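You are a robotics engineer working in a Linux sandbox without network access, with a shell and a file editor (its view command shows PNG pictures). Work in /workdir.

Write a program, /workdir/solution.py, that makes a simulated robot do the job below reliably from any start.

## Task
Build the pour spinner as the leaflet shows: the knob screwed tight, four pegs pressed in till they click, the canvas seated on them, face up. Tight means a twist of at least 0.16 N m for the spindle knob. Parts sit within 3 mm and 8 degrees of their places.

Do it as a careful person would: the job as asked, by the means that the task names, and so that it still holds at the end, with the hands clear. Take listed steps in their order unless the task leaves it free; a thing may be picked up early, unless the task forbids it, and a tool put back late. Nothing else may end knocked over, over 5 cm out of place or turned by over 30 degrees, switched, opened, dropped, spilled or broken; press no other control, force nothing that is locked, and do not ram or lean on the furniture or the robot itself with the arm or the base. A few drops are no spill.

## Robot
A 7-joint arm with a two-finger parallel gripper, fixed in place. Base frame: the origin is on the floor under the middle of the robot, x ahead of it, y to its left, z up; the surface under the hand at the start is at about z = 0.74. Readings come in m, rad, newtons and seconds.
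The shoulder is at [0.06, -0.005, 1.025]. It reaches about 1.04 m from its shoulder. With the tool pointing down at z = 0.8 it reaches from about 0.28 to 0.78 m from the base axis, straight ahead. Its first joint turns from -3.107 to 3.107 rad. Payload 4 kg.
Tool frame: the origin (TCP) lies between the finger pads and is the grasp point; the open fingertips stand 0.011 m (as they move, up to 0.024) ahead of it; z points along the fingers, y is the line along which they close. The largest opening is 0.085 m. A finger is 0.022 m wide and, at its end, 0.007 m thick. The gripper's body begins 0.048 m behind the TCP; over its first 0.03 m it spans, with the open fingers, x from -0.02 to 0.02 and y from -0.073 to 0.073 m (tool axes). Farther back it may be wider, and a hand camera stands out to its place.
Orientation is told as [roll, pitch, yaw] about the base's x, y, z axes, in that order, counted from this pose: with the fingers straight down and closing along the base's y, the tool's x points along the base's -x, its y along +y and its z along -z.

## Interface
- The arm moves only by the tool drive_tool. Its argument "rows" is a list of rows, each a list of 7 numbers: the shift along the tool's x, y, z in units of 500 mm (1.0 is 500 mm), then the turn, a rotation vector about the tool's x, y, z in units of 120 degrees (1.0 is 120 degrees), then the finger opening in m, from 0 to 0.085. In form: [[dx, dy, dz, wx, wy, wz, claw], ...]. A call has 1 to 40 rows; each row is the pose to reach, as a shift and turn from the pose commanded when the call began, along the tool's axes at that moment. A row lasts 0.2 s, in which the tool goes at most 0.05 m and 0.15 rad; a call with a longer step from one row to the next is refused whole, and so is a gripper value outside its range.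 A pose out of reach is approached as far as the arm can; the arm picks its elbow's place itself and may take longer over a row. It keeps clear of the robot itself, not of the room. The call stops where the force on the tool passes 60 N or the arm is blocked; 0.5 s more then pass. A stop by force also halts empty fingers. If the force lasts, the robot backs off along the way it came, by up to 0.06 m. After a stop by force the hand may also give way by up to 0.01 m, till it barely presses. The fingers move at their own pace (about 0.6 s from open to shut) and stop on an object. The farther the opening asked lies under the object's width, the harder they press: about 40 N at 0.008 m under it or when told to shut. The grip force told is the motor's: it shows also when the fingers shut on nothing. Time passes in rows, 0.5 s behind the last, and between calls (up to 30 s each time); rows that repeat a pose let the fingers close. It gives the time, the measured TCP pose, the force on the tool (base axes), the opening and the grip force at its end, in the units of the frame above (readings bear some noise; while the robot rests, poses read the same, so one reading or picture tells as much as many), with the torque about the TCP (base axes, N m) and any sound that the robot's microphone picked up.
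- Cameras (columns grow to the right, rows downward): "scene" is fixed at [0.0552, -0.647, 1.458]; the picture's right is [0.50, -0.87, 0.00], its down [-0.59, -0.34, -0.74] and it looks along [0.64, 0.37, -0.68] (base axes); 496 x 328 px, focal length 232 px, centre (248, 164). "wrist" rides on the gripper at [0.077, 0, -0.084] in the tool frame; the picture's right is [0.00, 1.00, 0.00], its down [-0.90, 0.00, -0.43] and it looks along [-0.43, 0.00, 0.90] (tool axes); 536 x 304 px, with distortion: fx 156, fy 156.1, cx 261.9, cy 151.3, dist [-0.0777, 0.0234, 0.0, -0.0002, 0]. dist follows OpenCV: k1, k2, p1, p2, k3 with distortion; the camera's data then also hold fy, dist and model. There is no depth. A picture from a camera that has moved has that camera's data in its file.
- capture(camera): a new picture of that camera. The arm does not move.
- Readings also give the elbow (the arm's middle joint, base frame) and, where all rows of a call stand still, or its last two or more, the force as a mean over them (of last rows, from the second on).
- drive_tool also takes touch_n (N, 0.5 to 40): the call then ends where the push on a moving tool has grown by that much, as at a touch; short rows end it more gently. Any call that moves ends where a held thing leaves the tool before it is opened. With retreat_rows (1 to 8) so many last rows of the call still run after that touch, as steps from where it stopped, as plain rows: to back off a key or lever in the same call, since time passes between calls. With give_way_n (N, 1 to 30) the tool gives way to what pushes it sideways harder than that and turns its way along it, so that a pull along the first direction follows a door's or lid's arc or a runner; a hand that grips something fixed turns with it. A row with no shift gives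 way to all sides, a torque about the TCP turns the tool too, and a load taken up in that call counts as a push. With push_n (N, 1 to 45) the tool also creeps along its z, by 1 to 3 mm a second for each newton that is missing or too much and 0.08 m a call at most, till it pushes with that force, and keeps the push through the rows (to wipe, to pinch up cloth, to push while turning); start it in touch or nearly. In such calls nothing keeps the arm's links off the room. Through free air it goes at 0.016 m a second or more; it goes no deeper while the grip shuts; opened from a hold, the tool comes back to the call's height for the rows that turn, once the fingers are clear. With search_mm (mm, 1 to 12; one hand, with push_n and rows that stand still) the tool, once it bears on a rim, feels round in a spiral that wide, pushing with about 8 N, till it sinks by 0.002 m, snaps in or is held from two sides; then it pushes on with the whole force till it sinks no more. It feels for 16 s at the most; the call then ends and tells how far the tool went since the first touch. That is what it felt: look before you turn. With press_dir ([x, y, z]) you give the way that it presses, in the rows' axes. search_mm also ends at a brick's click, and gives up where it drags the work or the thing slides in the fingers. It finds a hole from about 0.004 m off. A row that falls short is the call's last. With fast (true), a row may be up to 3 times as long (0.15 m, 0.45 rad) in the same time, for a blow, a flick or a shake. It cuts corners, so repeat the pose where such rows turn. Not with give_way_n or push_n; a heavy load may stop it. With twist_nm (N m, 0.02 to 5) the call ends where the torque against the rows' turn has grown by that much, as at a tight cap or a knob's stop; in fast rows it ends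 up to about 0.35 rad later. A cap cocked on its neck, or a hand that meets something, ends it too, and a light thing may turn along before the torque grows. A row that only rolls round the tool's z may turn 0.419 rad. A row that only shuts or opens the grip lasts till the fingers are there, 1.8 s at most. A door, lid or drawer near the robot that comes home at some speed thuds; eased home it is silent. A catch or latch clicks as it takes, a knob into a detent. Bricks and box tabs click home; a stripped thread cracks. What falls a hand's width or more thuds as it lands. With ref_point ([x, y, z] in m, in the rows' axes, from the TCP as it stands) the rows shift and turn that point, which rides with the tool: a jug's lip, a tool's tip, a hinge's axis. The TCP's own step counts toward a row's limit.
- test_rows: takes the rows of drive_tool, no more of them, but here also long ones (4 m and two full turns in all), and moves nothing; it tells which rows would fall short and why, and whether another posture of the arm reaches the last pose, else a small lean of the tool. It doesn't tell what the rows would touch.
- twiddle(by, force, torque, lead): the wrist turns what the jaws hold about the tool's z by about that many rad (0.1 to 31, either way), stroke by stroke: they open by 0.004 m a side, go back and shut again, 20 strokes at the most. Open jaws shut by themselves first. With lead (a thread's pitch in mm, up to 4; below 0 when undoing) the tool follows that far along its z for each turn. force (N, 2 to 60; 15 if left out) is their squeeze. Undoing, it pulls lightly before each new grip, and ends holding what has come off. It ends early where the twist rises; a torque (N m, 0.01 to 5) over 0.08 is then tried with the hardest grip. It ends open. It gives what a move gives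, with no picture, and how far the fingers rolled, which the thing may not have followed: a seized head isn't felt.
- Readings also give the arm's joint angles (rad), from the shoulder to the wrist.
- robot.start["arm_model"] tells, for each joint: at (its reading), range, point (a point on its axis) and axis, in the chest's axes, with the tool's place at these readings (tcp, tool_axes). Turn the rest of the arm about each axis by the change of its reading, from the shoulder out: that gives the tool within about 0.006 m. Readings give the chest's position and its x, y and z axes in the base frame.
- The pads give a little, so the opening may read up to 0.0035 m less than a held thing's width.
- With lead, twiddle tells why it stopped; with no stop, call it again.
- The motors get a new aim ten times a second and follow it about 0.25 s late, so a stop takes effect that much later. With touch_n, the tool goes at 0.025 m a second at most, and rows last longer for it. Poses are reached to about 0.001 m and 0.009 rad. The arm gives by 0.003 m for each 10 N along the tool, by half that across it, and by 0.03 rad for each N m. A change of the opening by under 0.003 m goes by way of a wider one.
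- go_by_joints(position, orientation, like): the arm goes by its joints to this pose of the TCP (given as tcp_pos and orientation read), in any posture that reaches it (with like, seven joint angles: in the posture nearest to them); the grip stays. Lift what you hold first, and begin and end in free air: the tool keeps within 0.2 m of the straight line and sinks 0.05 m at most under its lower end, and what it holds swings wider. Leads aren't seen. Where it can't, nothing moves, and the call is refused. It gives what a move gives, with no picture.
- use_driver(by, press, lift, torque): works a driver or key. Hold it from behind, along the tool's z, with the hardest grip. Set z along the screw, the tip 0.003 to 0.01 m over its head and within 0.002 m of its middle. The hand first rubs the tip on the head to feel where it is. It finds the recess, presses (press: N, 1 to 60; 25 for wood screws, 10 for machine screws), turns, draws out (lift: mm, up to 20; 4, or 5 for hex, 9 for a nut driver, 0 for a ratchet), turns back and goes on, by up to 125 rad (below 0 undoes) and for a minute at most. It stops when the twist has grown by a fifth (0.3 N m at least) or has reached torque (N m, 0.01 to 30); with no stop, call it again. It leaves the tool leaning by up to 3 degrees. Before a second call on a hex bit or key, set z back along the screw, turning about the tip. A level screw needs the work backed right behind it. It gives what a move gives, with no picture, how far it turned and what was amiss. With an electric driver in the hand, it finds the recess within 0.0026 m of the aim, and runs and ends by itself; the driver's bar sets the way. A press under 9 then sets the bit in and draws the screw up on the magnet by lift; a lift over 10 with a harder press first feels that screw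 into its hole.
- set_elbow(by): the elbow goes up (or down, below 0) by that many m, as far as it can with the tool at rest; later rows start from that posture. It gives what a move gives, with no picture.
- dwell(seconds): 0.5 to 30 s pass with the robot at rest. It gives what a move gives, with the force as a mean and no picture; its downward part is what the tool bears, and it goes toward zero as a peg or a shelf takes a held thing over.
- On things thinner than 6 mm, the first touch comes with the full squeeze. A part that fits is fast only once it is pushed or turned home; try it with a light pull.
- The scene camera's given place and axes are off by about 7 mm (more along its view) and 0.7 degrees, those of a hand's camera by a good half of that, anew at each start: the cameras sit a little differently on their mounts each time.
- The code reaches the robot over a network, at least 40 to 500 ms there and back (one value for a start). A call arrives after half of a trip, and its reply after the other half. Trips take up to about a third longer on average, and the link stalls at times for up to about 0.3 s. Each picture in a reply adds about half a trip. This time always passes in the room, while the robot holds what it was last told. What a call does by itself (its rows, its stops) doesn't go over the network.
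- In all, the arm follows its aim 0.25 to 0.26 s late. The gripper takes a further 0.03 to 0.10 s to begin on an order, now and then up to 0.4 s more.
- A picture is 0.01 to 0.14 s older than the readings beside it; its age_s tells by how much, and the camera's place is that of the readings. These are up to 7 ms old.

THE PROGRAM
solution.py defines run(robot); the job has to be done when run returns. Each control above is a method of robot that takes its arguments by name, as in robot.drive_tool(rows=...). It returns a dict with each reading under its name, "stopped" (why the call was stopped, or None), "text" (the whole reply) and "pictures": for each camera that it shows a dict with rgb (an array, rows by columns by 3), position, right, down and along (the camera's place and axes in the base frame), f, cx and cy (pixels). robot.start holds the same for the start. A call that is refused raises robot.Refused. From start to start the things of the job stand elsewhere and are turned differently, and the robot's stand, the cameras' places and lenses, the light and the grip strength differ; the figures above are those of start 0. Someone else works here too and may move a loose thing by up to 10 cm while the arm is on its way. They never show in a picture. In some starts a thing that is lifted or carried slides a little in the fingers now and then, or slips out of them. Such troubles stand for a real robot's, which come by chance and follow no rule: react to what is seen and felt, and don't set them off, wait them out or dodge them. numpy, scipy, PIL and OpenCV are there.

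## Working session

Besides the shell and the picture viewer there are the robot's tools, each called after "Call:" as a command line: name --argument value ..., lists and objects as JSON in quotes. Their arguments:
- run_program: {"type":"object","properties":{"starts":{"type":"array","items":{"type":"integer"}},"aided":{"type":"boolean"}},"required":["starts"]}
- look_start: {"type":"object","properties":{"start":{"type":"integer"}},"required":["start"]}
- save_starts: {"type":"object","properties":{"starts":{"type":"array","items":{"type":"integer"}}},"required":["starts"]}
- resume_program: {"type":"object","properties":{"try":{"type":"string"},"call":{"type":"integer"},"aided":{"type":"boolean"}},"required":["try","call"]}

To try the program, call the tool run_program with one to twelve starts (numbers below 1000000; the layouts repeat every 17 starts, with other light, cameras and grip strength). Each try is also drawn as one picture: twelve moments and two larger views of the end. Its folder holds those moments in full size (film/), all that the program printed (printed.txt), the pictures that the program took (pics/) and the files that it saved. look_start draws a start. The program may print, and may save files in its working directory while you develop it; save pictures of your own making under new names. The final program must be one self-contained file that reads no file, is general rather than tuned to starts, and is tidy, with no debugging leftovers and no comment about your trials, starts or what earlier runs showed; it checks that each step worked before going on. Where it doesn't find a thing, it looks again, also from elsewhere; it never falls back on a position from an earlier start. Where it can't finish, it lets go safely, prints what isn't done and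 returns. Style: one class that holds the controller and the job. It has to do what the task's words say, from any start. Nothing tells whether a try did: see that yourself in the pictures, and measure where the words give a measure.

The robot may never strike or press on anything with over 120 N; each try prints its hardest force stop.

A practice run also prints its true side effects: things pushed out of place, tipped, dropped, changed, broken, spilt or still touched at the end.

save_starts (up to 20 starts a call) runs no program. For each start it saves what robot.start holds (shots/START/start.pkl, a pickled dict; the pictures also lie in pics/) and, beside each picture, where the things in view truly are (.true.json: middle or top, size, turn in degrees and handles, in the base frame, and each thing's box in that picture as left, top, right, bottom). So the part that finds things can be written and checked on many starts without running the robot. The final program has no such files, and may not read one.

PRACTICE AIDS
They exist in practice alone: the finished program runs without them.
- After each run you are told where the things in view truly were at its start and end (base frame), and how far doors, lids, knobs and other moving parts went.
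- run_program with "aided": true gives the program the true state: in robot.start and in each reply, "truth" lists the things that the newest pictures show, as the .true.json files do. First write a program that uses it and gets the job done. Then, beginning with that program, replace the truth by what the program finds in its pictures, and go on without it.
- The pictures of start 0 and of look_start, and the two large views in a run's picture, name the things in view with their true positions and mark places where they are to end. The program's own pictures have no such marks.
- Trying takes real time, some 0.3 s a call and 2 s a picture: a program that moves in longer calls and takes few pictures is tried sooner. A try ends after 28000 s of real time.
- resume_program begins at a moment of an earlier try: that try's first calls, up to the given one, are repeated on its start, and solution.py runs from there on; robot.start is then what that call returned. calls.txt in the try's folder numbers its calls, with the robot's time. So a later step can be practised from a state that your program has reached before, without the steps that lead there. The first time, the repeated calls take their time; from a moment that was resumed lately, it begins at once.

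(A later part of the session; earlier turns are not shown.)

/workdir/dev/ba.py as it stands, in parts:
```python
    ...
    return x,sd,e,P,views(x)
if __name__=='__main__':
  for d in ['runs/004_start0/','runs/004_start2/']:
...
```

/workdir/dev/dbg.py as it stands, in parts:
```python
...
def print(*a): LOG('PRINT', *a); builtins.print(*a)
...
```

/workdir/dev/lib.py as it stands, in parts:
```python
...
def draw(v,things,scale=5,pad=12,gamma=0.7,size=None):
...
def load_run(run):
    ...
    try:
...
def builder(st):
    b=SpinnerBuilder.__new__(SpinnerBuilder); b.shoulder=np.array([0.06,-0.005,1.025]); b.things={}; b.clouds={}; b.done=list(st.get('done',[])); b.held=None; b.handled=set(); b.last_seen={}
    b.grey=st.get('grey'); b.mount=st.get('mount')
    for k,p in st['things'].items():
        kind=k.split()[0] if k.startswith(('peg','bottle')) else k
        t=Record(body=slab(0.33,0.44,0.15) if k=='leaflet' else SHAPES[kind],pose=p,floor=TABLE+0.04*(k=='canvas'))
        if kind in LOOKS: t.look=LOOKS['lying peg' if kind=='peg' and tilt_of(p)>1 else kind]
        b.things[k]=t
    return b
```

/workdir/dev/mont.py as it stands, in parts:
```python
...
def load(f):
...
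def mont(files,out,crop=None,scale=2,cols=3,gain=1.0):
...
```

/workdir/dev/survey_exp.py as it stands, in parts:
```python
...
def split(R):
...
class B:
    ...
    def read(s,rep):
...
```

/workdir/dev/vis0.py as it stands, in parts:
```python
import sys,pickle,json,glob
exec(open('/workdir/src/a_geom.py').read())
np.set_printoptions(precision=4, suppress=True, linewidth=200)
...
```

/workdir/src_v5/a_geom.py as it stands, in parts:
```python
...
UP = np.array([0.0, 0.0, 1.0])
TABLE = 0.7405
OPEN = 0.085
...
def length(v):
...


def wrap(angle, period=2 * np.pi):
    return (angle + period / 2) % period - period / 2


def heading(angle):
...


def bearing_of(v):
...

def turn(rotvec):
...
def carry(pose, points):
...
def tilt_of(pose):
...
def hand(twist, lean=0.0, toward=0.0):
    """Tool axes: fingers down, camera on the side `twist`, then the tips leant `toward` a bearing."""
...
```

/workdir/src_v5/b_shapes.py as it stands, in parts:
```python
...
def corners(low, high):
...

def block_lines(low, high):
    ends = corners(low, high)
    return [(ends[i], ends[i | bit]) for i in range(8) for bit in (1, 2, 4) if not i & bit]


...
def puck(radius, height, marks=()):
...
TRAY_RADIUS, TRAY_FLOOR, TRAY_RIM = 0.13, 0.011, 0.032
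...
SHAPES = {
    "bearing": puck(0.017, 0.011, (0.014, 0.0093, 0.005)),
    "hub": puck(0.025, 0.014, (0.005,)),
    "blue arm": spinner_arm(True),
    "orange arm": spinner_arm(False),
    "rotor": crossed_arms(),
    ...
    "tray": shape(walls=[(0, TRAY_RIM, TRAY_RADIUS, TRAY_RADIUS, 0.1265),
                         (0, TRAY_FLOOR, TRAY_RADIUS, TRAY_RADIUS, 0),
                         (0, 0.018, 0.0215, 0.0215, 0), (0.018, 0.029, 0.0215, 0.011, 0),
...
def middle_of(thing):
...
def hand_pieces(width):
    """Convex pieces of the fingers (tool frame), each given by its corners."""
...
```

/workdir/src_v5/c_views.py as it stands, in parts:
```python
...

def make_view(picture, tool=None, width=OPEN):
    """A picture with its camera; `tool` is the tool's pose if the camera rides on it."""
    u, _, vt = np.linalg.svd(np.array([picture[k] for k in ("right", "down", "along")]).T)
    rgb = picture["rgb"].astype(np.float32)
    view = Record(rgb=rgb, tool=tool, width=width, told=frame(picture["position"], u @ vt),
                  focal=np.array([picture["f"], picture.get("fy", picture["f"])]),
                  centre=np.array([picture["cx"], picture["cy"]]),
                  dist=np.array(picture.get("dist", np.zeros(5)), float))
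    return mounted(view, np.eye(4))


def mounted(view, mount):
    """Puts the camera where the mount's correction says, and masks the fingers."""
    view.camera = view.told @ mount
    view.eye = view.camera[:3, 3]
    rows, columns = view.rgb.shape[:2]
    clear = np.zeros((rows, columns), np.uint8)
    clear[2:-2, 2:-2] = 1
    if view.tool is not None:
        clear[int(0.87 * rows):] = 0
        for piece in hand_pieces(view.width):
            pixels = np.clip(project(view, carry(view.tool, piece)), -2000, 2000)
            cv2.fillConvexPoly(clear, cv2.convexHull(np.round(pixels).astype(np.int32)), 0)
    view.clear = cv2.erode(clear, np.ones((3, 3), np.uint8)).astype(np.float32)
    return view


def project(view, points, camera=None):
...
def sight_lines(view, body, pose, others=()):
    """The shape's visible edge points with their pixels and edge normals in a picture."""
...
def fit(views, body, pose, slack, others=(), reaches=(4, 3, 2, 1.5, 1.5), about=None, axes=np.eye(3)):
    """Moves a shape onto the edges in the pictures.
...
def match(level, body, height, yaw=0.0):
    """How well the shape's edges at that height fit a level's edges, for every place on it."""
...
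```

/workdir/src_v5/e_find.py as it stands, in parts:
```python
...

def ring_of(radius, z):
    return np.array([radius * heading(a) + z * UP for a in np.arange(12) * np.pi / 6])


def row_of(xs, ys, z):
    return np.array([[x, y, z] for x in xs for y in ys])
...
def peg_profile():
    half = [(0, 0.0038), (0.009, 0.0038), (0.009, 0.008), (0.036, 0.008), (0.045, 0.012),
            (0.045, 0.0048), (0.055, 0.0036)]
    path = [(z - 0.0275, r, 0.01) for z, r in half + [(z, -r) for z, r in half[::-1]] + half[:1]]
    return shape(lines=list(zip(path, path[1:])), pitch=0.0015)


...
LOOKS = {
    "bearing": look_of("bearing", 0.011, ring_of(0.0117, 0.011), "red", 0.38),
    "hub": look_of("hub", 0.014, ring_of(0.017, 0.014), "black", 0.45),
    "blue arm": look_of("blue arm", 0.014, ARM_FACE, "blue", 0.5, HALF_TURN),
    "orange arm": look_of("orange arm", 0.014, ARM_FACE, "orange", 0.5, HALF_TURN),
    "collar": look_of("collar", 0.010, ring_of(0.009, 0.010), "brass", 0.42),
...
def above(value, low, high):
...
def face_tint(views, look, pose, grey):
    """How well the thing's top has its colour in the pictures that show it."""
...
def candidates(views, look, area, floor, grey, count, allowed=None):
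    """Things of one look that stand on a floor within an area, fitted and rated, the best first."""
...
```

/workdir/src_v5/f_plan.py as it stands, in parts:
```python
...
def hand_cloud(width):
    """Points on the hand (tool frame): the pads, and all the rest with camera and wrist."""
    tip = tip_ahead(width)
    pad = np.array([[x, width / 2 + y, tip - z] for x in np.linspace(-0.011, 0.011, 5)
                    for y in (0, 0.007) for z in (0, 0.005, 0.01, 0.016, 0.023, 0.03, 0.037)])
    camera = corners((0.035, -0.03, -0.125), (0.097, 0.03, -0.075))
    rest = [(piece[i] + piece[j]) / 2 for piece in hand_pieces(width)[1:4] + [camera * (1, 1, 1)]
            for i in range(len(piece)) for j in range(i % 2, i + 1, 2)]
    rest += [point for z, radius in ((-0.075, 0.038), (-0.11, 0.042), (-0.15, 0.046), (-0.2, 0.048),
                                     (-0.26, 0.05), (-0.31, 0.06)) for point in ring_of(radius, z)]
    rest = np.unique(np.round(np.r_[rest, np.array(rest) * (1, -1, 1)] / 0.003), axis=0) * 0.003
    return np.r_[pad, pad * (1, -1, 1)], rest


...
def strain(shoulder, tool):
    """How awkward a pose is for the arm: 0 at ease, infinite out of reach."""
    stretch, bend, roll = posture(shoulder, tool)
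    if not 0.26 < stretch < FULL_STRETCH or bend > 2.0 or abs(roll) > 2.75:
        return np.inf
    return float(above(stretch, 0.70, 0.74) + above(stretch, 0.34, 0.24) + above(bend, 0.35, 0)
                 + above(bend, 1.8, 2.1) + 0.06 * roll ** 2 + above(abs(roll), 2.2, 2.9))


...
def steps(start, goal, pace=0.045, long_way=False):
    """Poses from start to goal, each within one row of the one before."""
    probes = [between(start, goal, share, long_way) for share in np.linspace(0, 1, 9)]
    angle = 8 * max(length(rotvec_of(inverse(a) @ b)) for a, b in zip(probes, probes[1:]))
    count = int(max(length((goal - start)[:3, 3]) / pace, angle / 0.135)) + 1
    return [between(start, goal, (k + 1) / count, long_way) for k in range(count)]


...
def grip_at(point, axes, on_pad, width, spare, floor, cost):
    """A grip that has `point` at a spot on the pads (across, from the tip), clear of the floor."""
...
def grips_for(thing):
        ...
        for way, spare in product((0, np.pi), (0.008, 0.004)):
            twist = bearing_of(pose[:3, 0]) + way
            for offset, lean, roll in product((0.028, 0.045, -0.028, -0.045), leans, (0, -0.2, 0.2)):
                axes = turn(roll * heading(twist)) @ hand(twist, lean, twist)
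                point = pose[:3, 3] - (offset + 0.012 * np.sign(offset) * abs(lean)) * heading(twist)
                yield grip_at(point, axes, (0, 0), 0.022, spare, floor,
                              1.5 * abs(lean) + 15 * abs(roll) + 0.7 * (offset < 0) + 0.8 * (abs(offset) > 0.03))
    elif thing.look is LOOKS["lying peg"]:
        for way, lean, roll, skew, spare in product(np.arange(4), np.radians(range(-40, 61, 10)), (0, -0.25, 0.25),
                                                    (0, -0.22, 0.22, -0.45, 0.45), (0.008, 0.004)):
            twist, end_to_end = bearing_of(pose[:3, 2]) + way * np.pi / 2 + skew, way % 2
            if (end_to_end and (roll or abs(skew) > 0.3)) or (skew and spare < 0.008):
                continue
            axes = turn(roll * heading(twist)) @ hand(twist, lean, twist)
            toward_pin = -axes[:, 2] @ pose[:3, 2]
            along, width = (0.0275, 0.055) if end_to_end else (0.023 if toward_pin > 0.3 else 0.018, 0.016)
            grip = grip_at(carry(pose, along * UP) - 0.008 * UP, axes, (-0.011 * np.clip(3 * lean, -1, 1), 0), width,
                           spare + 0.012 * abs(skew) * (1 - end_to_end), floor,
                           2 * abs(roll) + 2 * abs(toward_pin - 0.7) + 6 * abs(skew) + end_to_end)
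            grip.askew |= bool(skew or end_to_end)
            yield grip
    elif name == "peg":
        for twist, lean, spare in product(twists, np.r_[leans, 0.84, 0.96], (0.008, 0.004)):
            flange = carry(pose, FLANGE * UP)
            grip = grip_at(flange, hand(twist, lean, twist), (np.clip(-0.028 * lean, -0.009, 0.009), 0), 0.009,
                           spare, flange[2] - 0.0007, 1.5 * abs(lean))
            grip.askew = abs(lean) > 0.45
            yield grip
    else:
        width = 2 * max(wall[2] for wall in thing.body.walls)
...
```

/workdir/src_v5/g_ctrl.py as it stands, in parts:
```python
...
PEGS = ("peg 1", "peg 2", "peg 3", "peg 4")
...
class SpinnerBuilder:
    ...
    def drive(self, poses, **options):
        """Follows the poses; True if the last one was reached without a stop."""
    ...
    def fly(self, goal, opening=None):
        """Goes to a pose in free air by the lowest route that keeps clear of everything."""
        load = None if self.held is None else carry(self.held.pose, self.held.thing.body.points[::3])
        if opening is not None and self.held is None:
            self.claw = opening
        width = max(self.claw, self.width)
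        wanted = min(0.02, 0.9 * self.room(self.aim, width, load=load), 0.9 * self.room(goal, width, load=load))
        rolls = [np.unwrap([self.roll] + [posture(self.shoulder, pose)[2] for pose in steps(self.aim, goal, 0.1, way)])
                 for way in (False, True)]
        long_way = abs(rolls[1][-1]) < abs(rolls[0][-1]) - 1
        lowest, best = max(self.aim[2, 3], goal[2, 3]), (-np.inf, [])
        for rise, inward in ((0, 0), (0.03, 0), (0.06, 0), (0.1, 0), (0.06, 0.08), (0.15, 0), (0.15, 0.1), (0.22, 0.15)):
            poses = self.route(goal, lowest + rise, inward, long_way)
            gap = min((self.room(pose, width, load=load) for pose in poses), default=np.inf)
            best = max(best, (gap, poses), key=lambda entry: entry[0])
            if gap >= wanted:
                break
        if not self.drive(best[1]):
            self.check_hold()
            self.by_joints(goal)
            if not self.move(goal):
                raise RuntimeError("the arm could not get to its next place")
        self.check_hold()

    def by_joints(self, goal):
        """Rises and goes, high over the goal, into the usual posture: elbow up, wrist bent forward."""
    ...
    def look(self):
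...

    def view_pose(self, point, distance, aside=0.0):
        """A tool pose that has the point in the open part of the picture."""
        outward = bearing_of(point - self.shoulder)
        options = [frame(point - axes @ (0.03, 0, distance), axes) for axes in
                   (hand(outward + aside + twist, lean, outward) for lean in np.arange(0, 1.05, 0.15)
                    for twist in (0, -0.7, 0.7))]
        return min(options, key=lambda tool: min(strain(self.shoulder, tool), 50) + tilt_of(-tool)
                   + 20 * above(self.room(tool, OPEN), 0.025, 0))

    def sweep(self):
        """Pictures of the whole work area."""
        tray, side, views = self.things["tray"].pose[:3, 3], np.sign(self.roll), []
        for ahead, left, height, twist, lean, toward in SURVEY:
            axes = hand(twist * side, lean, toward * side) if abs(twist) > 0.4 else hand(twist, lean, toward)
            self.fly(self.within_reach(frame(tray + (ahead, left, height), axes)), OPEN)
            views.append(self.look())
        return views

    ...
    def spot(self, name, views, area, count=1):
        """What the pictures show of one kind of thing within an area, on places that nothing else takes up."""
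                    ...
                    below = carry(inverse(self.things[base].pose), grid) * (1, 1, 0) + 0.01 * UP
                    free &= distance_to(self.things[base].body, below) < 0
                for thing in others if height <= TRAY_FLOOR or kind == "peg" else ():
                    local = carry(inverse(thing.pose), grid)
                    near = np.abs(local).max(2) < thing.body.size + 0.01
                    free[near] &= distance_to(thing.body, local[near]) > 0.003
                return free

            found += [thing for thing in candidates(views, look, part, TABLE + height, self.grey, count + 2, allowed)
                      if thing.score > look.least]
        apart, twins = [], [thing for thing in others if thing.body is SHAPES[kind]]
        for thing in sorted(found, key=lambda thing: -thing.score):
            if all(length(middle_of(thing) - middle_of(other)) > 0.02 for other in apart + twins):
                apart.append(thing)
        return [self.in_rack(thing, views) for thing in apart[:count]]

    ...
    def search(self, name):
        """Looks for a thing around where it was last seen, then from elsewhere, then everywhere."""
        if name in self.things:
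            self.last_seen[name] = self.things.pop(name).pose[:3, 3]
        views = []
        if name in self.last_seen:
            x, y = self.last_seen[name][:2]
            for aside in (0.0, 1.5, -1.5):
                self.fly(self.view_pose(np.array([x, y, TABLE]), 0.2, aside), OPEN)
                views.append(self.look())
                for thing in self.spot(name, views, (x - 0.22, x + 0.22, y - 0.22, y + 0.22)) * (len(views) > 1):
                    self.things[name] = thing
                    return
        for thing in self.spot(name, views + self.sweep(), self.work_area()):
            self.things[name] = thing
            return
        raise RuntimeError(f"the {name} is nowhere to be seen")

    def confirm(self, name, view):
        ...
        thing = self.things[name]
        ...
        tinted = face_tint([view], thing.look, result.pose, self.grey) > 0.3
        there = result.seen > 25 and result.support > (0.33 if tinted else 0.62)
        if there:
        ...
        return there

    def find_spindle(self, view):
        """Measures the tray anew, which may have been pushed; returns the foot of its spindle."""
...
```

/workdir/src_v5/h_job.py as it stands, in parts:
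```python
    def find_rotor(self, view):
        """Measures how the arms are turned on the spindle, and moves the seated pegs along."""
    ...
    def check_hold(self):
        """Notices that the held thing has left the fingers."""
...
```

```bash
cd /workdir && python - <<'EOF'
def sub(f,a,b,n=1):
    s=open('src/'+f).read(); assert s.count(a)>=1,(f,a); assert n!=1 or s.count(a)==1,(f,a,s.count(a)); open('src/'+f,'w').write(s.replace(a,b))
# shapes
sub('b_shapes.py','puck(0.017, 0.011,','puck(0.0172, 0.011,')
sub('b_shapes.py','puck(0.025, 0.014,','puck(0.0258, 0.014,')
sub('b_shapes.py','(0, TRAY_FLOOR, TRAY_RADIUS, TRAY_RADIUS, 0),','(0, 0.002, TRAY_RADIUS, TRAY_RADIUS, 0),')
sub('b_shapes.py','''def block_lines(''','''def ring_of(radius, z):
    return np.array([radius * heading(a) + z * UP for a in np.arange(12) * np.pi / 6])


def block_lines(''')
sub('e_find.py','''def ring_of(radius, z):
    return np.array([radius * heading(a) + z * UP for a in np.arange(12) * np.pi / 6])


''','')
# views
sub('c_views.py','view = Record(rgb=rgb, tool=tool, width=width, told=','view = Record(rgb=rgb, tool=tool, width=width, known=[], told=')
sub('c_views.py','''    clear = np.zeros((rows, columns), np.uint8)
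    clear[2:-2, 2:-2] = 1
    if view.tool is not None:
        clear[int(0.87 * rows):] = 0
        for piece in hand_pieces(view.width):
            pixels = np.clip(project(view, carry(view.tool, piece)), -2000, 2000)
            cv2.fillConvexPoly(clear, cv2.convexHull(np.round(pixels).astype(np.int32)), 0)
    view.clear = cv2.erode(clear, np.ones((3, 3), np.uint8)).astype(np.float32)
    return view
''','''    view.clear = np.zeros((rows, columns), np.float32)
    view.clear[3:int(0.87 * rows) - 1, 3:-3] = 1
    view.clear *= beside_pieces(view, [carry(view.tool, piece) for piece in hand_pieces(view.width)], 1)
    return view


def beside_pieces(view, pieces, margin):
    """A mask of the picture that is 0 on these convex pieces and on a margin of pixels round them."""
    mask = np.ones(view.clear.shape, np.uint8)
    for piece in pieces:
        pixels = np.clip(project(view, piece), -2000, 2000)
        cv2.fillConvexPoly(mask, cv2.convexHull(np.round(pixels).astype(np.int32)), 0)
    return cv2.erode(mask, np.ones((2 * margin + 1,) * 2, np.uint8))


def blanked(view, height):
    """The picture without those of its known things that rise above a height."""
    pieces = []
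    for body, pose in view.known:
        local = [np.r_[ring_of(r0, z0), ring_of(r1, z1)] for z0, z1, r0, r1, _ in body.walls]
        pieces += [carry(pose, piece) for piece in local + [corners(*block) for block in body.blocks]]
    clear = view.clear * beside_pieces(view, [piece for piece in pieces if piece[:, 2].max() > height], 2)
    return Record(**{**vars(view), "clear": clear})
''')
sub('c_views.py','''def make_view(picture, tool=None, width=OPEN):
    """A picture with its camera; `tool` is the tool's pose if the camera rides on it."""''','''def make_view(picture, tool, width):
    """A picture from the hand's camera, with the tool's pose and opening at the time."""''')
# plan
sub('f_plan.py','for y in (0, 0.007) for z in (0, 0.005, 0.01,','for y in (0, 0.0035, 0.007) for z in (0, 0.005, 0.01,')
sub('f_plan.py','abs(roll) > 2.75:','abs(roll) > 2.6:')
sub('f_plan.py','+ above(bend, 0.35, 0)\n','+ 2 * above(bend, 0.35, 0)\n')
sub('f_plan.py','above(abs(roll), 2.2, 2.9))','above(abs(roll), 2.0, 2.6))')
s=open('src/f_plan.py').read()
a=s.index('        for way, lean, roll, skew, spare in product(np.arange(4)'); b=s.index('    elif name == "peg":')
s=s[:a]+'''        for way, lean, roll, spare in product((0, np.pi), np.radians(range(-40, 61, 10)), (0, -0.25, 0.25),
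                                              (0.008, 0.005)):
            twist = bearing_of(pose[:3, 2]) + way
            axes = turn(roll * heading(twist)) @ hand(twist, lean, twist)
            toward_pin = -axes[:, 2] @ pose[:3, 2]
            point = carry(pose, (0.023 if toward_pin > 0.3 else 0.018) * UP) - 0.008 * UP
            yield grip_at(point, axes, (-0.011 * np.clip(3 * lean, -1, 1), 0), 0.016, spare, floor,
                          5 * abs(roll) + abs(toward_pin - 0.6))
'''+s[b:]
open('src/f_plan.py','w').write(s)
# controller
sub('g_ctrl.py','''        if not self.drive(best[1]):
            self.check_hold()
            self.by_joints(goal)
''','''        start, poses = self.aim, best[1]
        if not self.drive(poses):
            self.check_hold()
            reached = int(np.argmin([np.abs(pose - self.aim).sum() for pose in poses]))
            self.drive([pose for a, b in pairs([self.aim, *poses[:reached][::-1], start]) for pose in steps(a, b)])
            self.by_joints(goal)
''')
sub('a_geom.py','''def wrap(angle''','''def pairs(items):
    return zip(items, items[1:])


def wrap(angle''')
sub('f_plan.py','for a, b in zip(probes, probes[1:]))','for a, b in pairs(probes))')
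sub('e_find.py','list(zip(path, path[1:]))','list(pairs(path))')
sub('g_ctrl.py','''    def view_pose(self''','''    def look_over(self):
        """A picture to search in: it knows where the fitted parts and the other pegs are."""
        view = self.look()
        if self.done and length((self.tool - self.things["tray"].pose)[:2, 3]) < 0.2:
            self.find_spindle(view)
            if "blue arm" in self.done:
                self.find_rotor(view)
        view.known = [(thing.body, thing.pose) for name, thing in self.things.items() if name in (*self.done, *PEGS)]
        return view

    def view_pose(self''')
sub('g_ctrl.py','''(ahead, left, height), axes)), OPEN)
            views.append(self.look())''','''(ahead, left, height), axes)), OPEN)
            views.append(self.look_over())''')
sub('g_ctrl.py','''            found += [thing for thing in candidates(views, look, part, TABLE + height, self.grey, count + 2, allowed)
''','''            shown = [blanked(view, TABLE + height + 0.01) for view in views]
            found += [thing for thing in candidates(shown, look, part, TABLE + height, self.grey, count + 2, allowed)
''')
sub('g_ctrl.py','''            for aside in (0.0, 1.5, -1.5):
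                self.fly(self.view_pose(np.array([x, y, TABLE]), 0.2, aside), OPEN)
                views.append(self.look())
                for thing in self.spot(name, views, (x - 0.22, x + 0.22, y - 0.22, y + 0.22)) * (len(views) > 1):
                    self.things[name] = thing
                    return
''','''            for aside, sure in ((0.0, None), (1.8, 0.6), (-1.8, 0.5)):
                self.fly(self.view_pose(np.array([x, y, TABLE]), 0.2, aside), OPEN)
                views.append(self.look_over())
                for thing in self.spot(name, views, (x - 0.22, x + 0.22, y - 0.22, y + 0.22)) if sure else ():
                    if thing.score > sure:
                        self.things[name] = thing
                        return
''')
sub('g_ctrl.py','(0.33 if tinted else 0.62)','(0.37 if tinted else 0.45)')
EOF
cat > dev/t_mask.py <<'EOF'
exec(open('/workdir/dev/lib.py').read())
import re
for run in sys.argv[1:]:
    d,calls=load_run(run); log=open(d+'/log.txt').read().split('\n'); groups=[]; cur=None
    for l in log:
        m=re.match(r'== search (peg \d)',l)
        if m: cur=[m.group(1),[],[]]; groups.append(cur)
        elif l.startswith(('  grip','==','PRINT')): cur=None
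        m=re.match(r'  look v(\d+)',l)
        if m and cur: cur[1].append(int(m.group(1)))
        if l.startswith('  spot') and cur: cur[2]=l
    for name,vs,old in groups[::2][:9]:
        if len(vs)>3: continue
        views=[]; b=None; notes=''
        for v in vs:
            st=pickle.load(open(f'{d}/v{v:03d}.pkl','rb')); view=mounted(make_view(calls[st['call']][2]['pictures']['wrist'],st['tool'],st['width']),st['mount'])
            if b is None: b=builder(st); b.handled={name}
            b.tool=st['tool']; b.look=lambda:view; y0=bearing_of(b.things['blue arm'].pose[:3,0]); views.append(b.look_over())
            ta=[t for t in st['truth'] if t['name']=='blue spinner arm']
            if ta: notes+=' %.0f>%.0f'%(np.degrees(wrap(y0-np.radians(ta[0]['yaw']),np.pi)),np.degrees(wrap(bearing_of(b.things['blue arm'].pose[:3,0])-np.radians(ta[0]['yaw']),np.pi)))
        x,y=carry(st['tool'],(0.03,0,0.2))[:2]; T=[t for t in st['truth'] if t['name']=='canvas peg' and t['centre'][2]<0.81]
        def rate(r): return [(round(float(t.score),2),'L' if tilt_of(t.pose)>1 else 'S',int(1000*min(length(middle_of(t)-u['centre']) for u in T))) for t in r]
        new=rate(b.spot(name,views,(x-.22,x+.22,y-.22,y+.22),4))
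        for v in views: v.known=[]
        print(run[4:],vs,'seated',len(b.done)-6,'yawerr',notes,'new',new,'| old',rate(b.spot(name,views,(x-.22,x+.22,y-.22,y+.22),4)),flush=True)
EOF
(python dev/t_mask.py 028_start110 028_start134 028_start112 > /tmp/m1.txt 2>&1 &  python dev/t_mask.py 028_start116 028_start114 028_start109 > /tmp/m2.txt 2>&1; wait); cat /tmp/m1.txt /tmp/m2.txt | tr -d "'" | cut -c1-220
```

```text
start110 [34, 35] seated 0 yawerr  0>1 1>1 new [(0.71, L, 1), (0.46, L, 3), (0.45, L, 68), (0.35, L, 55)] | old [(0.71, L, 1), (0.46, L, 3), (0.45, L, 68), (0.35, L, 55)]
start110 [40, 41] seated 0 yawerr  25>0 0>0 new [(0.65, L, 1), (0.63, L, 2), (0.6, L, 2), (0.36, L, 123)] | old [(0.65, L, 1), (0.63, L, 2), (0.61, L, 2), (0.36, L, 123)]
start110 [53, 54] seated 1 yawerr  -1>0 0>0 new [(0.58, L, 1), (0.57, L, 1), (0.35, L, 122), (0.34, L, 89)] | old [(0.61, L, 1), (0.54, L, 1), (0.45, S, 109), (0.33, L, 91)]
start110 [65, 66] seated 2 yawerr  -1>0 0>0 new [(0.34, L, 80), (0.33, L, 93), (0.33, L, 47), (0.32, L, 63)] | old [(0.39, L, 4), (0.34, L, 93), (0.34, L, 80), (0.32, L, 219)]
start110 [71, 72] seated 2 yawerr  -1>-0 -0>-0 new [(0.71, L, 2), (0.37, L, 65), (0.35, L, 86), (0.34, L, 103)] | old [(0.71, L, 2), (0.43, S, 67), (0.37, L, 65), (0.35, L, 86)]
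start110 [95, 96] seated 2 yawerr  1>0 0>0 new [(0.32, L, 91), (0.3, L, 61), (0.3, L, 60), (0.3, L, 74)] | old [(0.44, S, 155), (0.37, L, 144), (0.34, L, 116), (0.34, L, 60)]
start110 [101, 102] seated 2 yawerr  1>1 1>0 new [(0.34, L, 72), (0.33, L, 123), (0.33, L, 115), (0.31, L, 59)] | old [(0.49, S, 148), (0.34, L, 117), (0.33, L, 74), (0.33, L, 123)]
start110 [109, 110] seated 2 yawerr  1>1 1>1 new [(0.39, L, 2), (0.36, L, 240), (0.36, L, 185), (0.35, L, 188)] | old [(0.39, L, 2), (0.36, L, 240), (0.36, L, 185), (0.35, L, 188)]
start110 [115, 116] seated 2 yawerr  1>1 1>1 new [(0.45, L, 1), (0.36, L, 238), (0.34, L, 193), (0.33, L, 172)] | old [(0.45, L, 1), (0.36, L, 238), (0.34, L, 193), (0.33, L, 172)]
start134 [36, 37] seated 0 yawerr  -1>-0 -0>-0 new [(0.79, S, 2), (0.58, L, 1), (0.5, L, 1), (0.42, S, 24)] | old [(0.79, S, 2), (0.58, L, 1), (0.5, L, 1), (0.43, S, 24)]
start134 [45, 46] seated 1 yawerr  -1>-1 -1>-1 new [(0.6, L, 1), (0.47, L, 1), (0.46, L, 1), (0.36, L, 61)] | old [(0.6, L, 1), (0.49, S, 102), (0.47, L, 1), (0.46, L, 1)]
start134 [56, 57] seated 1 yawerr  18>-0 -0>-0 new [(0.57, L, 1), (0.5, L, 1), (0.42, L, 2), (0.35, L, 175)] | old [(0.57, L, 1), (0.5, L, 1), (0.43, S, 103), (0.42, L, 2)]
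start134 [65, 66] seated 1 yawerr  -1>-2 -2>-2 new [(0.51, L, 1), (0.45, L, 1), (0.36, L, 94), (0.35, L, 6)] | old [(0.53, L, 1), (0.51, L, 1), (0.37, L, 38), (0.36, L, 103)]
start134 [73, 74] seated 2 yawerr  -1>-1 -1>-1 new [(0.34, L, 136), (0.34, L, 58), (0.33, L, 73), (0.33, L, 191)] | old [(0.34, L, 136), (0.34, L, 58), (0.33, L, 73), (0.33, L, 191)]
start134 [79, 80] seated 2 yawerr  -1>-1 -1>-1 new [(0.42, S, 52), (0.36, L, 99), (0.35, L, 50), (0.34, L, 193)] | old [(0.42, S, 52), (0.36, L, 100), (0.34, L, 193), (0.33, L, 146)]
start134 [89, 90] seated 3 yawerr  1>1 1>1 new [(0.47, L, 1), (0.34, L, 194), (0.34, L, 142), (0.33, L, 119)] | old [(0.51, L, 1), (0.49, S, 158), (0.34, L, 155), (0.34, L, 194)]
start134 [95, 96] seated 3 yawerr  1>1 1>1 new [(0.51, L, 1), (0.35, L, 119), (0.34, L, 162), (0.33, L, 138)] | old [(0.5, L, 1), (0.49, S, 157), (0.35, L, 119), (0.34, L, 155)]
start134 [101, 102] seated 3 yawerr  1>1 1>1 new [(0.48, L, 1), (0.37, L, 123), (0.34, L, 128), (0.32, L, 164)] | old [(0.47, S, 158), (0.45, L, 3), (0.37, L, 123), (0.36, L, 186)]
start112 [39, 40] seated 0 yawerr  0>1 1>0 new [(0.81, S, 2), (0.67, S, 2), (0.45, L, 11), (0.38, L, 123)] | old [(0.81, S, 2), (0.74, S, 2), (0.47, L, 27), (0.38, S, 14)]
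start112 [47, 48] seated 2 yawerr  2>-0 -0>-0 new [(0.64, L, 1), (0.39, L, 9), (0.38, L, 154), (0.35, L, 173)] | old [(0.64, L, 1), (0.41, S, 124), (0.39, L, 9), (0.38, L, 154)]
start112 [56, 57] seated 2 yawerr  -2>-1 -1>-1 new [(0.56, L, 3), (0.41, L, 66), (0.37, L, 168), (0.36, L, 9)] | old [(0.56, L, 3), (0.41, L, 66), (0.36, L, 9), (0.34, L, 151)]
start112 [65, 66] seated 2 yawerr  -2>-1 -1>-1 new [(0.64, L, 1), (0.62, L, 1), (0.36, L, 185), (0.35, L, 134)] | old [(0.64, L, 1), (0.62, L, 1), (0.41, S, 88), (0.35, L, 139)]
start112 [72, 73] seated 2 yawerr  -8>-2 -2>-2 new [(0.65, L, 1), (0.39, L, 61), (0.36, L, 127), (0.35, L, 144)] | old [(0.68, L, 1), (0.48, S, 53), (0.38, L, 67), (0.36, L, 127)]
start116 [40, 41] seated 0 yawerr  -0>-0 -0>-0 new [(0.67, S, 2), (0.6, L, 1), (0.39, L, 179), (0.38, L, 151)] | old [(0.77, S, 2), (0.59, L, 1), (0.38, L, 179), (0.38, L, 151)]
start116 [51, 52] seated 2 yawerr  2>-0 -0>-0 new [(0.41, L, 186), (0.4, L, 186), (0.37, L, 178), (0.37, L, 177)] | old [(0.41, L, 186), (0.4, L, 186), (0.37, L, 178), (0.37, L, 151)]
start116 [57, 58] seated 2 yawerr  2>0 0>-0 new [(0.56, L, 1), (0.43, L, 188), (0.41, L, 175), (0.4, L, 142)] | old [(0.55, L, 1), (0.43, L, 188), (0.41, S, 43), (0.41, L, 175)]
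start116 [63, 64] seated 2 yawerr  -0>-0 -0>-0 new [(0.39, L, 151), (0.38, L, 176), (0.34, L, 162), (0.34, L, 167)] | old [(0.47, S, 65), (0.41, L, 70), (0.39, L, 151), (0.38, L, 176)]
start116 [72, 73] seated 2 yawerr  -1>-2 -2>-2 new [(0.51, L, 1), (0.38, L, 194), (0.35, L, 194), (0.35, L, 200)] | old [(0.41, L, 2), (0.38, L, 194), (0.35, L, 194), (0.35, L, 200)]
start116 [80, 81] seated 2 yawerr  -3>1 1>1 new [(0.53, L, 1), (0.38, L, 64), (0.38, L, 229), (0.38, L, 219)] | old [(0.47, L, 1), (0.38, L, 64), (0.38, L, 229), (0.36, L, 219)]
start116 [86, 87] seated 2 yawerr  -3>1 1>0 new [(0.36, L, 84), (0.36, L, 63), (0.32, L, 154), (0.32, L, 177)] | old [(0.39, S, 120), (0.36, L, 63), (0.33, L, 140), (0.32, L, 83)]
start116 [92, 93] seated 2 yawerr  -3>0 0>0 new [(0.36, L, 168), (0.33, L, 82), (0.33, L, 61), (0.32, L, 49)] | old [(0.36, L, 168), (0.33, L, 61), (0.32, L, 82), (0.31, L, 47)]
start116 [97, 98] seated 2 yawerr  -3>1 1>1 new [(0.38, L, 217), (0.38, L, 219), (0.35, L, 224), (0.35, L, 222)] | old [(0.5, S, 24), (0.35, L, 224), (0.35, L, 218), (0.35, L, 222)]
start114 [55, 56] seated 0 yawerr  1>1 1>1 new [(0.65, L, 1), (0.56, L, 1), (0.43, L, 60), (0.35, L, 55)] | old [(0.68, L, 1), (0.64, L, 1), (0.43, L, 60), (0.38, L, 9)]
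start114 [65, 66] seated 0 yawerr  -1>-1 -1>-1 new [(0.65, L, 1), (0.61, L, 1), (0.45, L, 13), (0.33, L, 22)] | old [(0.65, L, 1), (0.57, L, 1), (0.45, L, 13), (0.34, L, 15)]
start114 [74, 75] seated 0 yawerr  -1>-1 -1>-0 new [(0.64, L, 1), (0.62, L, 1), (0.4, L, 64), (0.33, L, 117)] | old [(0.64, L, 1), (0.63, L, 1), (0.54, L, 1), (0.4, L, 64)]
start114 [85, 86] seated 1 yawerr  -1>0 0>-0 new [(0.69, L, 1), (0.63, L, 1), (0.35, L, 181), (0.33, L, 61)] | old [(0.75, L, 1), (0.63, L, 1), (0.35, L, 181), (0.33, L, 67)]
start114 [93, 94] seated 1 yawerr  1>1 1>0 new [(0.68, L, 1), (0.68, L, 1), (0.67, L, 1), (0.38, L, 59)] | old [(0.68, L, 1), (0.68, L, 1), (0.67, L, 1), (0.39, S, 52)]
start114 [101, 102] seated 1 yawerr  -2>-2 -2>-2 new [(0.56, L, 3), (0.55, L, 1), (0.53, L, 1), (0.37, L, 107)] | old [(0.56, L, 3), (0.55, L, 1), (0.53, L, 1), (0.48, S, 101)]
start114 [112, 113] seated 2 yawerr  0>1 1>1 new [(0.58, L, 1), (0.51, L, 0), (0.33, L, 60), (0.32, L, 95)] | old [(0.58, L, 1), (0.51, L, 0), (0.43, S, 128), (0.42, S, 92)]
start114 [118, 119] seated 2 yawerr  -2>-2 -2>-1 new [(0.51, L, 1), (0.34, L, 158), (0.33, L, 58), (0.32, L, 77)] | old [(0.51, L, 1), (0.46, S, 137), (0.46, L, 151), (0.42, S, 24)]
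start114 [132, 133] seated 3 yawerr  1>1 1>1 new [(0.72, L, 1), (0.4, L, 55), (0.34, L, 168), (0.34, L, 186)] | old [(0.72, L, 1), (0.4, S, 225), (0.4, L, 55), (0.3, L, 168)]
start109 [34, 35] seated 0 yawerr  -0>-0 -0>-0 new [(0.75, S, 2), (0.68, S, 2), (0.57, L, 1), (0.52, L, 1)] | old [(0.76, S, 2), (0.75, S, 2), (0.57, L, 1), (0.42, L, 3)]
start109 [43, 44] seated 0 yawerr  1>-0 -0>1 new [(0.62, L, 1), (0.56, L, 1), (0.42, L, 103), (0.39, L, 88)] | old [(0.62, L, 1), (0.52, L, 1), (0.42, L, 103), (0.39, L, 88)]
start109 [52, 53] seated 1 yawerr  -2>0 0>0 new [(0.56, L, 1), (0.36, L, 85), (0.35, L, 182), (0.35, L, 102)] | old [(0.5, L, 1), (0.36, L, 85), (0.35, L, 182), (0.35, L, 102)]
start109 [63, 64] seated 1 yawerr  4>-1 -1>0 new [(0.61, L, 1), (0.59, L, 1), (0.56, L, 1), (0.38, L, 55)] | old [(0.63, L, 1), (0.59, L, 1), (0.51, L, 1), (0.41, S, 61)]
start109 [72, 73] seated 1 yawerr  24>-0 -0>-1 new [(0.61, L, 1), (0.51, L, 1), (0.47, L, 1), (0.42, L, 90)] | old [(0.61, L, 1), (0.51, L, 1), (0.47, L, 1), (0.42, L, 90)]
start109 [79, 80] seated 1 yawerr  -1>-1 -1>-1 new [(0.35, L, 155), (0.33, L, 182), (0.33, L, 95), (0.32, L, 54)] | old [(0.35, L, 155), (0.33, L, 182), (0.33, L, 95), (0.32, L, 55)]
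start109 [84, 85] seated 1 yawerr  -1>-1 -1>-1 new [(0.46, L, 2), (0.43, L, 111), (0.39, L, 94), (0.37, L, 172)] | old [(0.46, L, 2), (0.43, L, 111), (0.39, L, 94), (0.37, L, 172)]
start109 [89, 90] seated 1 yawerr  -1>-1 -1>-0 new [(0.4, S, 103), (0.38, L, 74), (0.38, L, 71), (0.37, L, 308)] | old [(0.4, S, 35), (0.4, S, 103), (0.38, L, 74), (0.38, L, 71)]
start109 [100, 101] seated 2 yawerr  -0>-0 -0>-0 new [(0.35, L, 142), (0.34, L, 183), (0.33, L, 148), (0.33, L, 54)] | old [(0.35, L, 142), (0.34, L, 183), (0.33, L, 148), (0.33, L, 54)]
```

```bash
cd /workdir && cat > dev/t_feat.py <<'EOF'
exec(open('/workdir/dev/lib.py').read())
import re
out=[]
for run in sys.argv[2:]:
    d,calls=load_run(run); log=open(d+'/log.txt').read().split('\n'); groups=[]; cur=None
    for l in log:
        m=re.match(r'== search (peg \d)',l)
        if m: cur=[m.group(1),[],[]]; groups.append(cur)
        elif l.startswith(('  grip','==','PRINT')): cur=None
        m=re.match(r'  look v(\d+)',l)
        if m and cur: cur[1].append(int(m.group(1)))
    for name,vs,old in groups[1::2][:10]:
        if len(vs)>3: continue
        views=[]; b=None; pics=[]
        for v in vs:
            st=pickle.load(open(f'{d}/v{v:03d}.pkl','rb')); view=mounted(make_view(calls[st['call']][2]['pictures']['wrist'],st['tool'],st['width']),st['mount'])
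            if b is None: b=builder(st); b.handled={name}
            b.tool=st['tool']; b.look=lambda:view; views.append(b.look_over())
        x,y=carry(st['tool'],(0.03,0,0.2))[:2]; T=[t for t in st['truth'] if t['name']=='canvas peg' and t['centre'][2]<0.81]
        found=[(t.pose,t.floor,t.score,tilt_of(t.pose)>1,min(length(middle_of(t)-u['centre']) for u in T)) for t in b.spot(name,views,(x-.22,x+.22,y-.22,y+.22),6)]
        for v in views: v.rgb=v.rgb.astype(np.uint8); v.clear=v.clear.astype(np.uint8); v.known=[(k,p) for k,p in v.known]
        out.append((run,vs,views,b.grey,found))
pickle.dump(out,open(sys.argv[1],'wb'))
EOF
(python dev/t_feat.py /tmp/f1.pkl 028_start110 028_start134 028_start112 028_start105 &  python dev/t_feat.py /tmp/f2.pkl 028_start116 028_start114 028_start109 028_start103; wait)
cat > dev/t_feat2.py <<'EOF'
exec(open('/workdir/dev/lib.py').read())
D=pickle.load(open('/tmp/f1.pkl','rb'))+pickle.load(open('/tmp/f2.pkl','rb')); R=[]
for run,vs,views,grey,found in D:
    for v in views: v.rgb=v.rgb.astype(np.float32); v.clear=v.clear.astype(np.float32)
    for pose,floor,score,ly,err in found:
        if not ly or 0.004<err<0.03: continue
        shown=[blanked(v,floor+0.01) for v in views]
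        r=fit(shown,SHAPES['peg'],pose,(0.001,0.001,0,0,0,0.02),reaches=(1.5,)); tint=face_tint(shown,LOOKS['lying peg'],pose,grey)
        R.append(Record(true=err<0.004,score=score,sup=r.support,seen=r.seen,tint=tint,match=score**2/r.support/max(tint,1e-3),floor=floor-TABLE,views=shown,pose=pose,grey=grey))
if __name__=='__main__':
  for t in (True,False):
    for k in ('score','sup','seen','tint','match'): print(t,k,sum(r.true==t for r in R),np.percentile([getattr(r,k) for r in R if r.true==t],[0,5,25,50,75,95,100]).round(2))
  A=sorted([r for r in R if r.true],key=lambda r:r.score)[:10]+sorted([r for r in R if not r.true],key=lambda r:-r.score)[:20]
  print([(round(r.score,2),round(r.sup,2),round(r.floor,3)) for r in A].__repr__().replace('np.float64',''))
  mont([draw(max(r.views,key=lambda v:len(sight_lines(v,SHAPES['peg'],r.pose)[0])),[(SHAPES['peg'],r.pose)],size=230,gamma=1) for r in A],'v/a.png',cols=5)
EOF
python dev/t_feat2.py
```

```text
True score 71 [0.4  0.47 0.5  0.54 0.6  0.65 0.69]
True sup 71 [0.4  0.5  0.58 0.64 0.7  0.77 0.82]
True seen 71 [112.54 117.29 165.8  192.6  207.25 232.87 252.1 ]
True tint 71 [1. 1. 1. 1. 1. 1. 1.]
True match 71 [0.32 0.37 0.41 0.47 0.52 0.6  0.66]
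False score 307 [0.29 0.3  0.33 0.34 0.37 0.42 0.45]
False sup 307 [0.21 0.23 0.27 0.31 0.34 0.4  0.48]
False seen 307 [ 99.29 114.55 150.89 189.57 230.52 272.75 392.14]
False tint 307 [0.   0.91 0.99 1.   1.   1.   1.  ]
False match 307 [  0.29   0.32   0.37   0.4    0.44   0.52 410.13]
[((0.4), (0.43), 0.0), ((0.41), (0.53), 0.011), ((0.43), (0.4), 0.011), ((0.46), (0.58), 0.0), ((0.47), (0.63), 0.011), ((0.47), (0.52), 0.0), ((0.48), (0.63), 0.0), ((0.48), (0.53), 0.0), ((0.48), (0.59), 0.0), ((0.48), (0.52), 0.0), ((0.45), (0.44), 0.064), ((0.45), (0.4), 0.064), ((0.45), (0.45), 0.0), ((0.44), (0.43), 0.0), ((0.44), (0.39), 0.069), ((0.44), (0.32), 0.0), ((0.44), (0.37), 0.069), ((0.44), (0.39), 0.0), ((0.43), (0.31), 0.069), ((0.43), (0.41), 0.0), ((0.43), (0.42), 0.064), ((0.42), (0.41), 0.069), ((0.42), (0.37), 0.064), ((0.42), (0.35), 0.0), ((0.42), (0.4), 0.069), ((0.42), (0.38), 0.0), ((0.42), (0.39), 0.064), ((0.42), (0.3), 0.0), ((0.41), (0.43), 0.064), ((0.41), (0.48), 0.0)]
```

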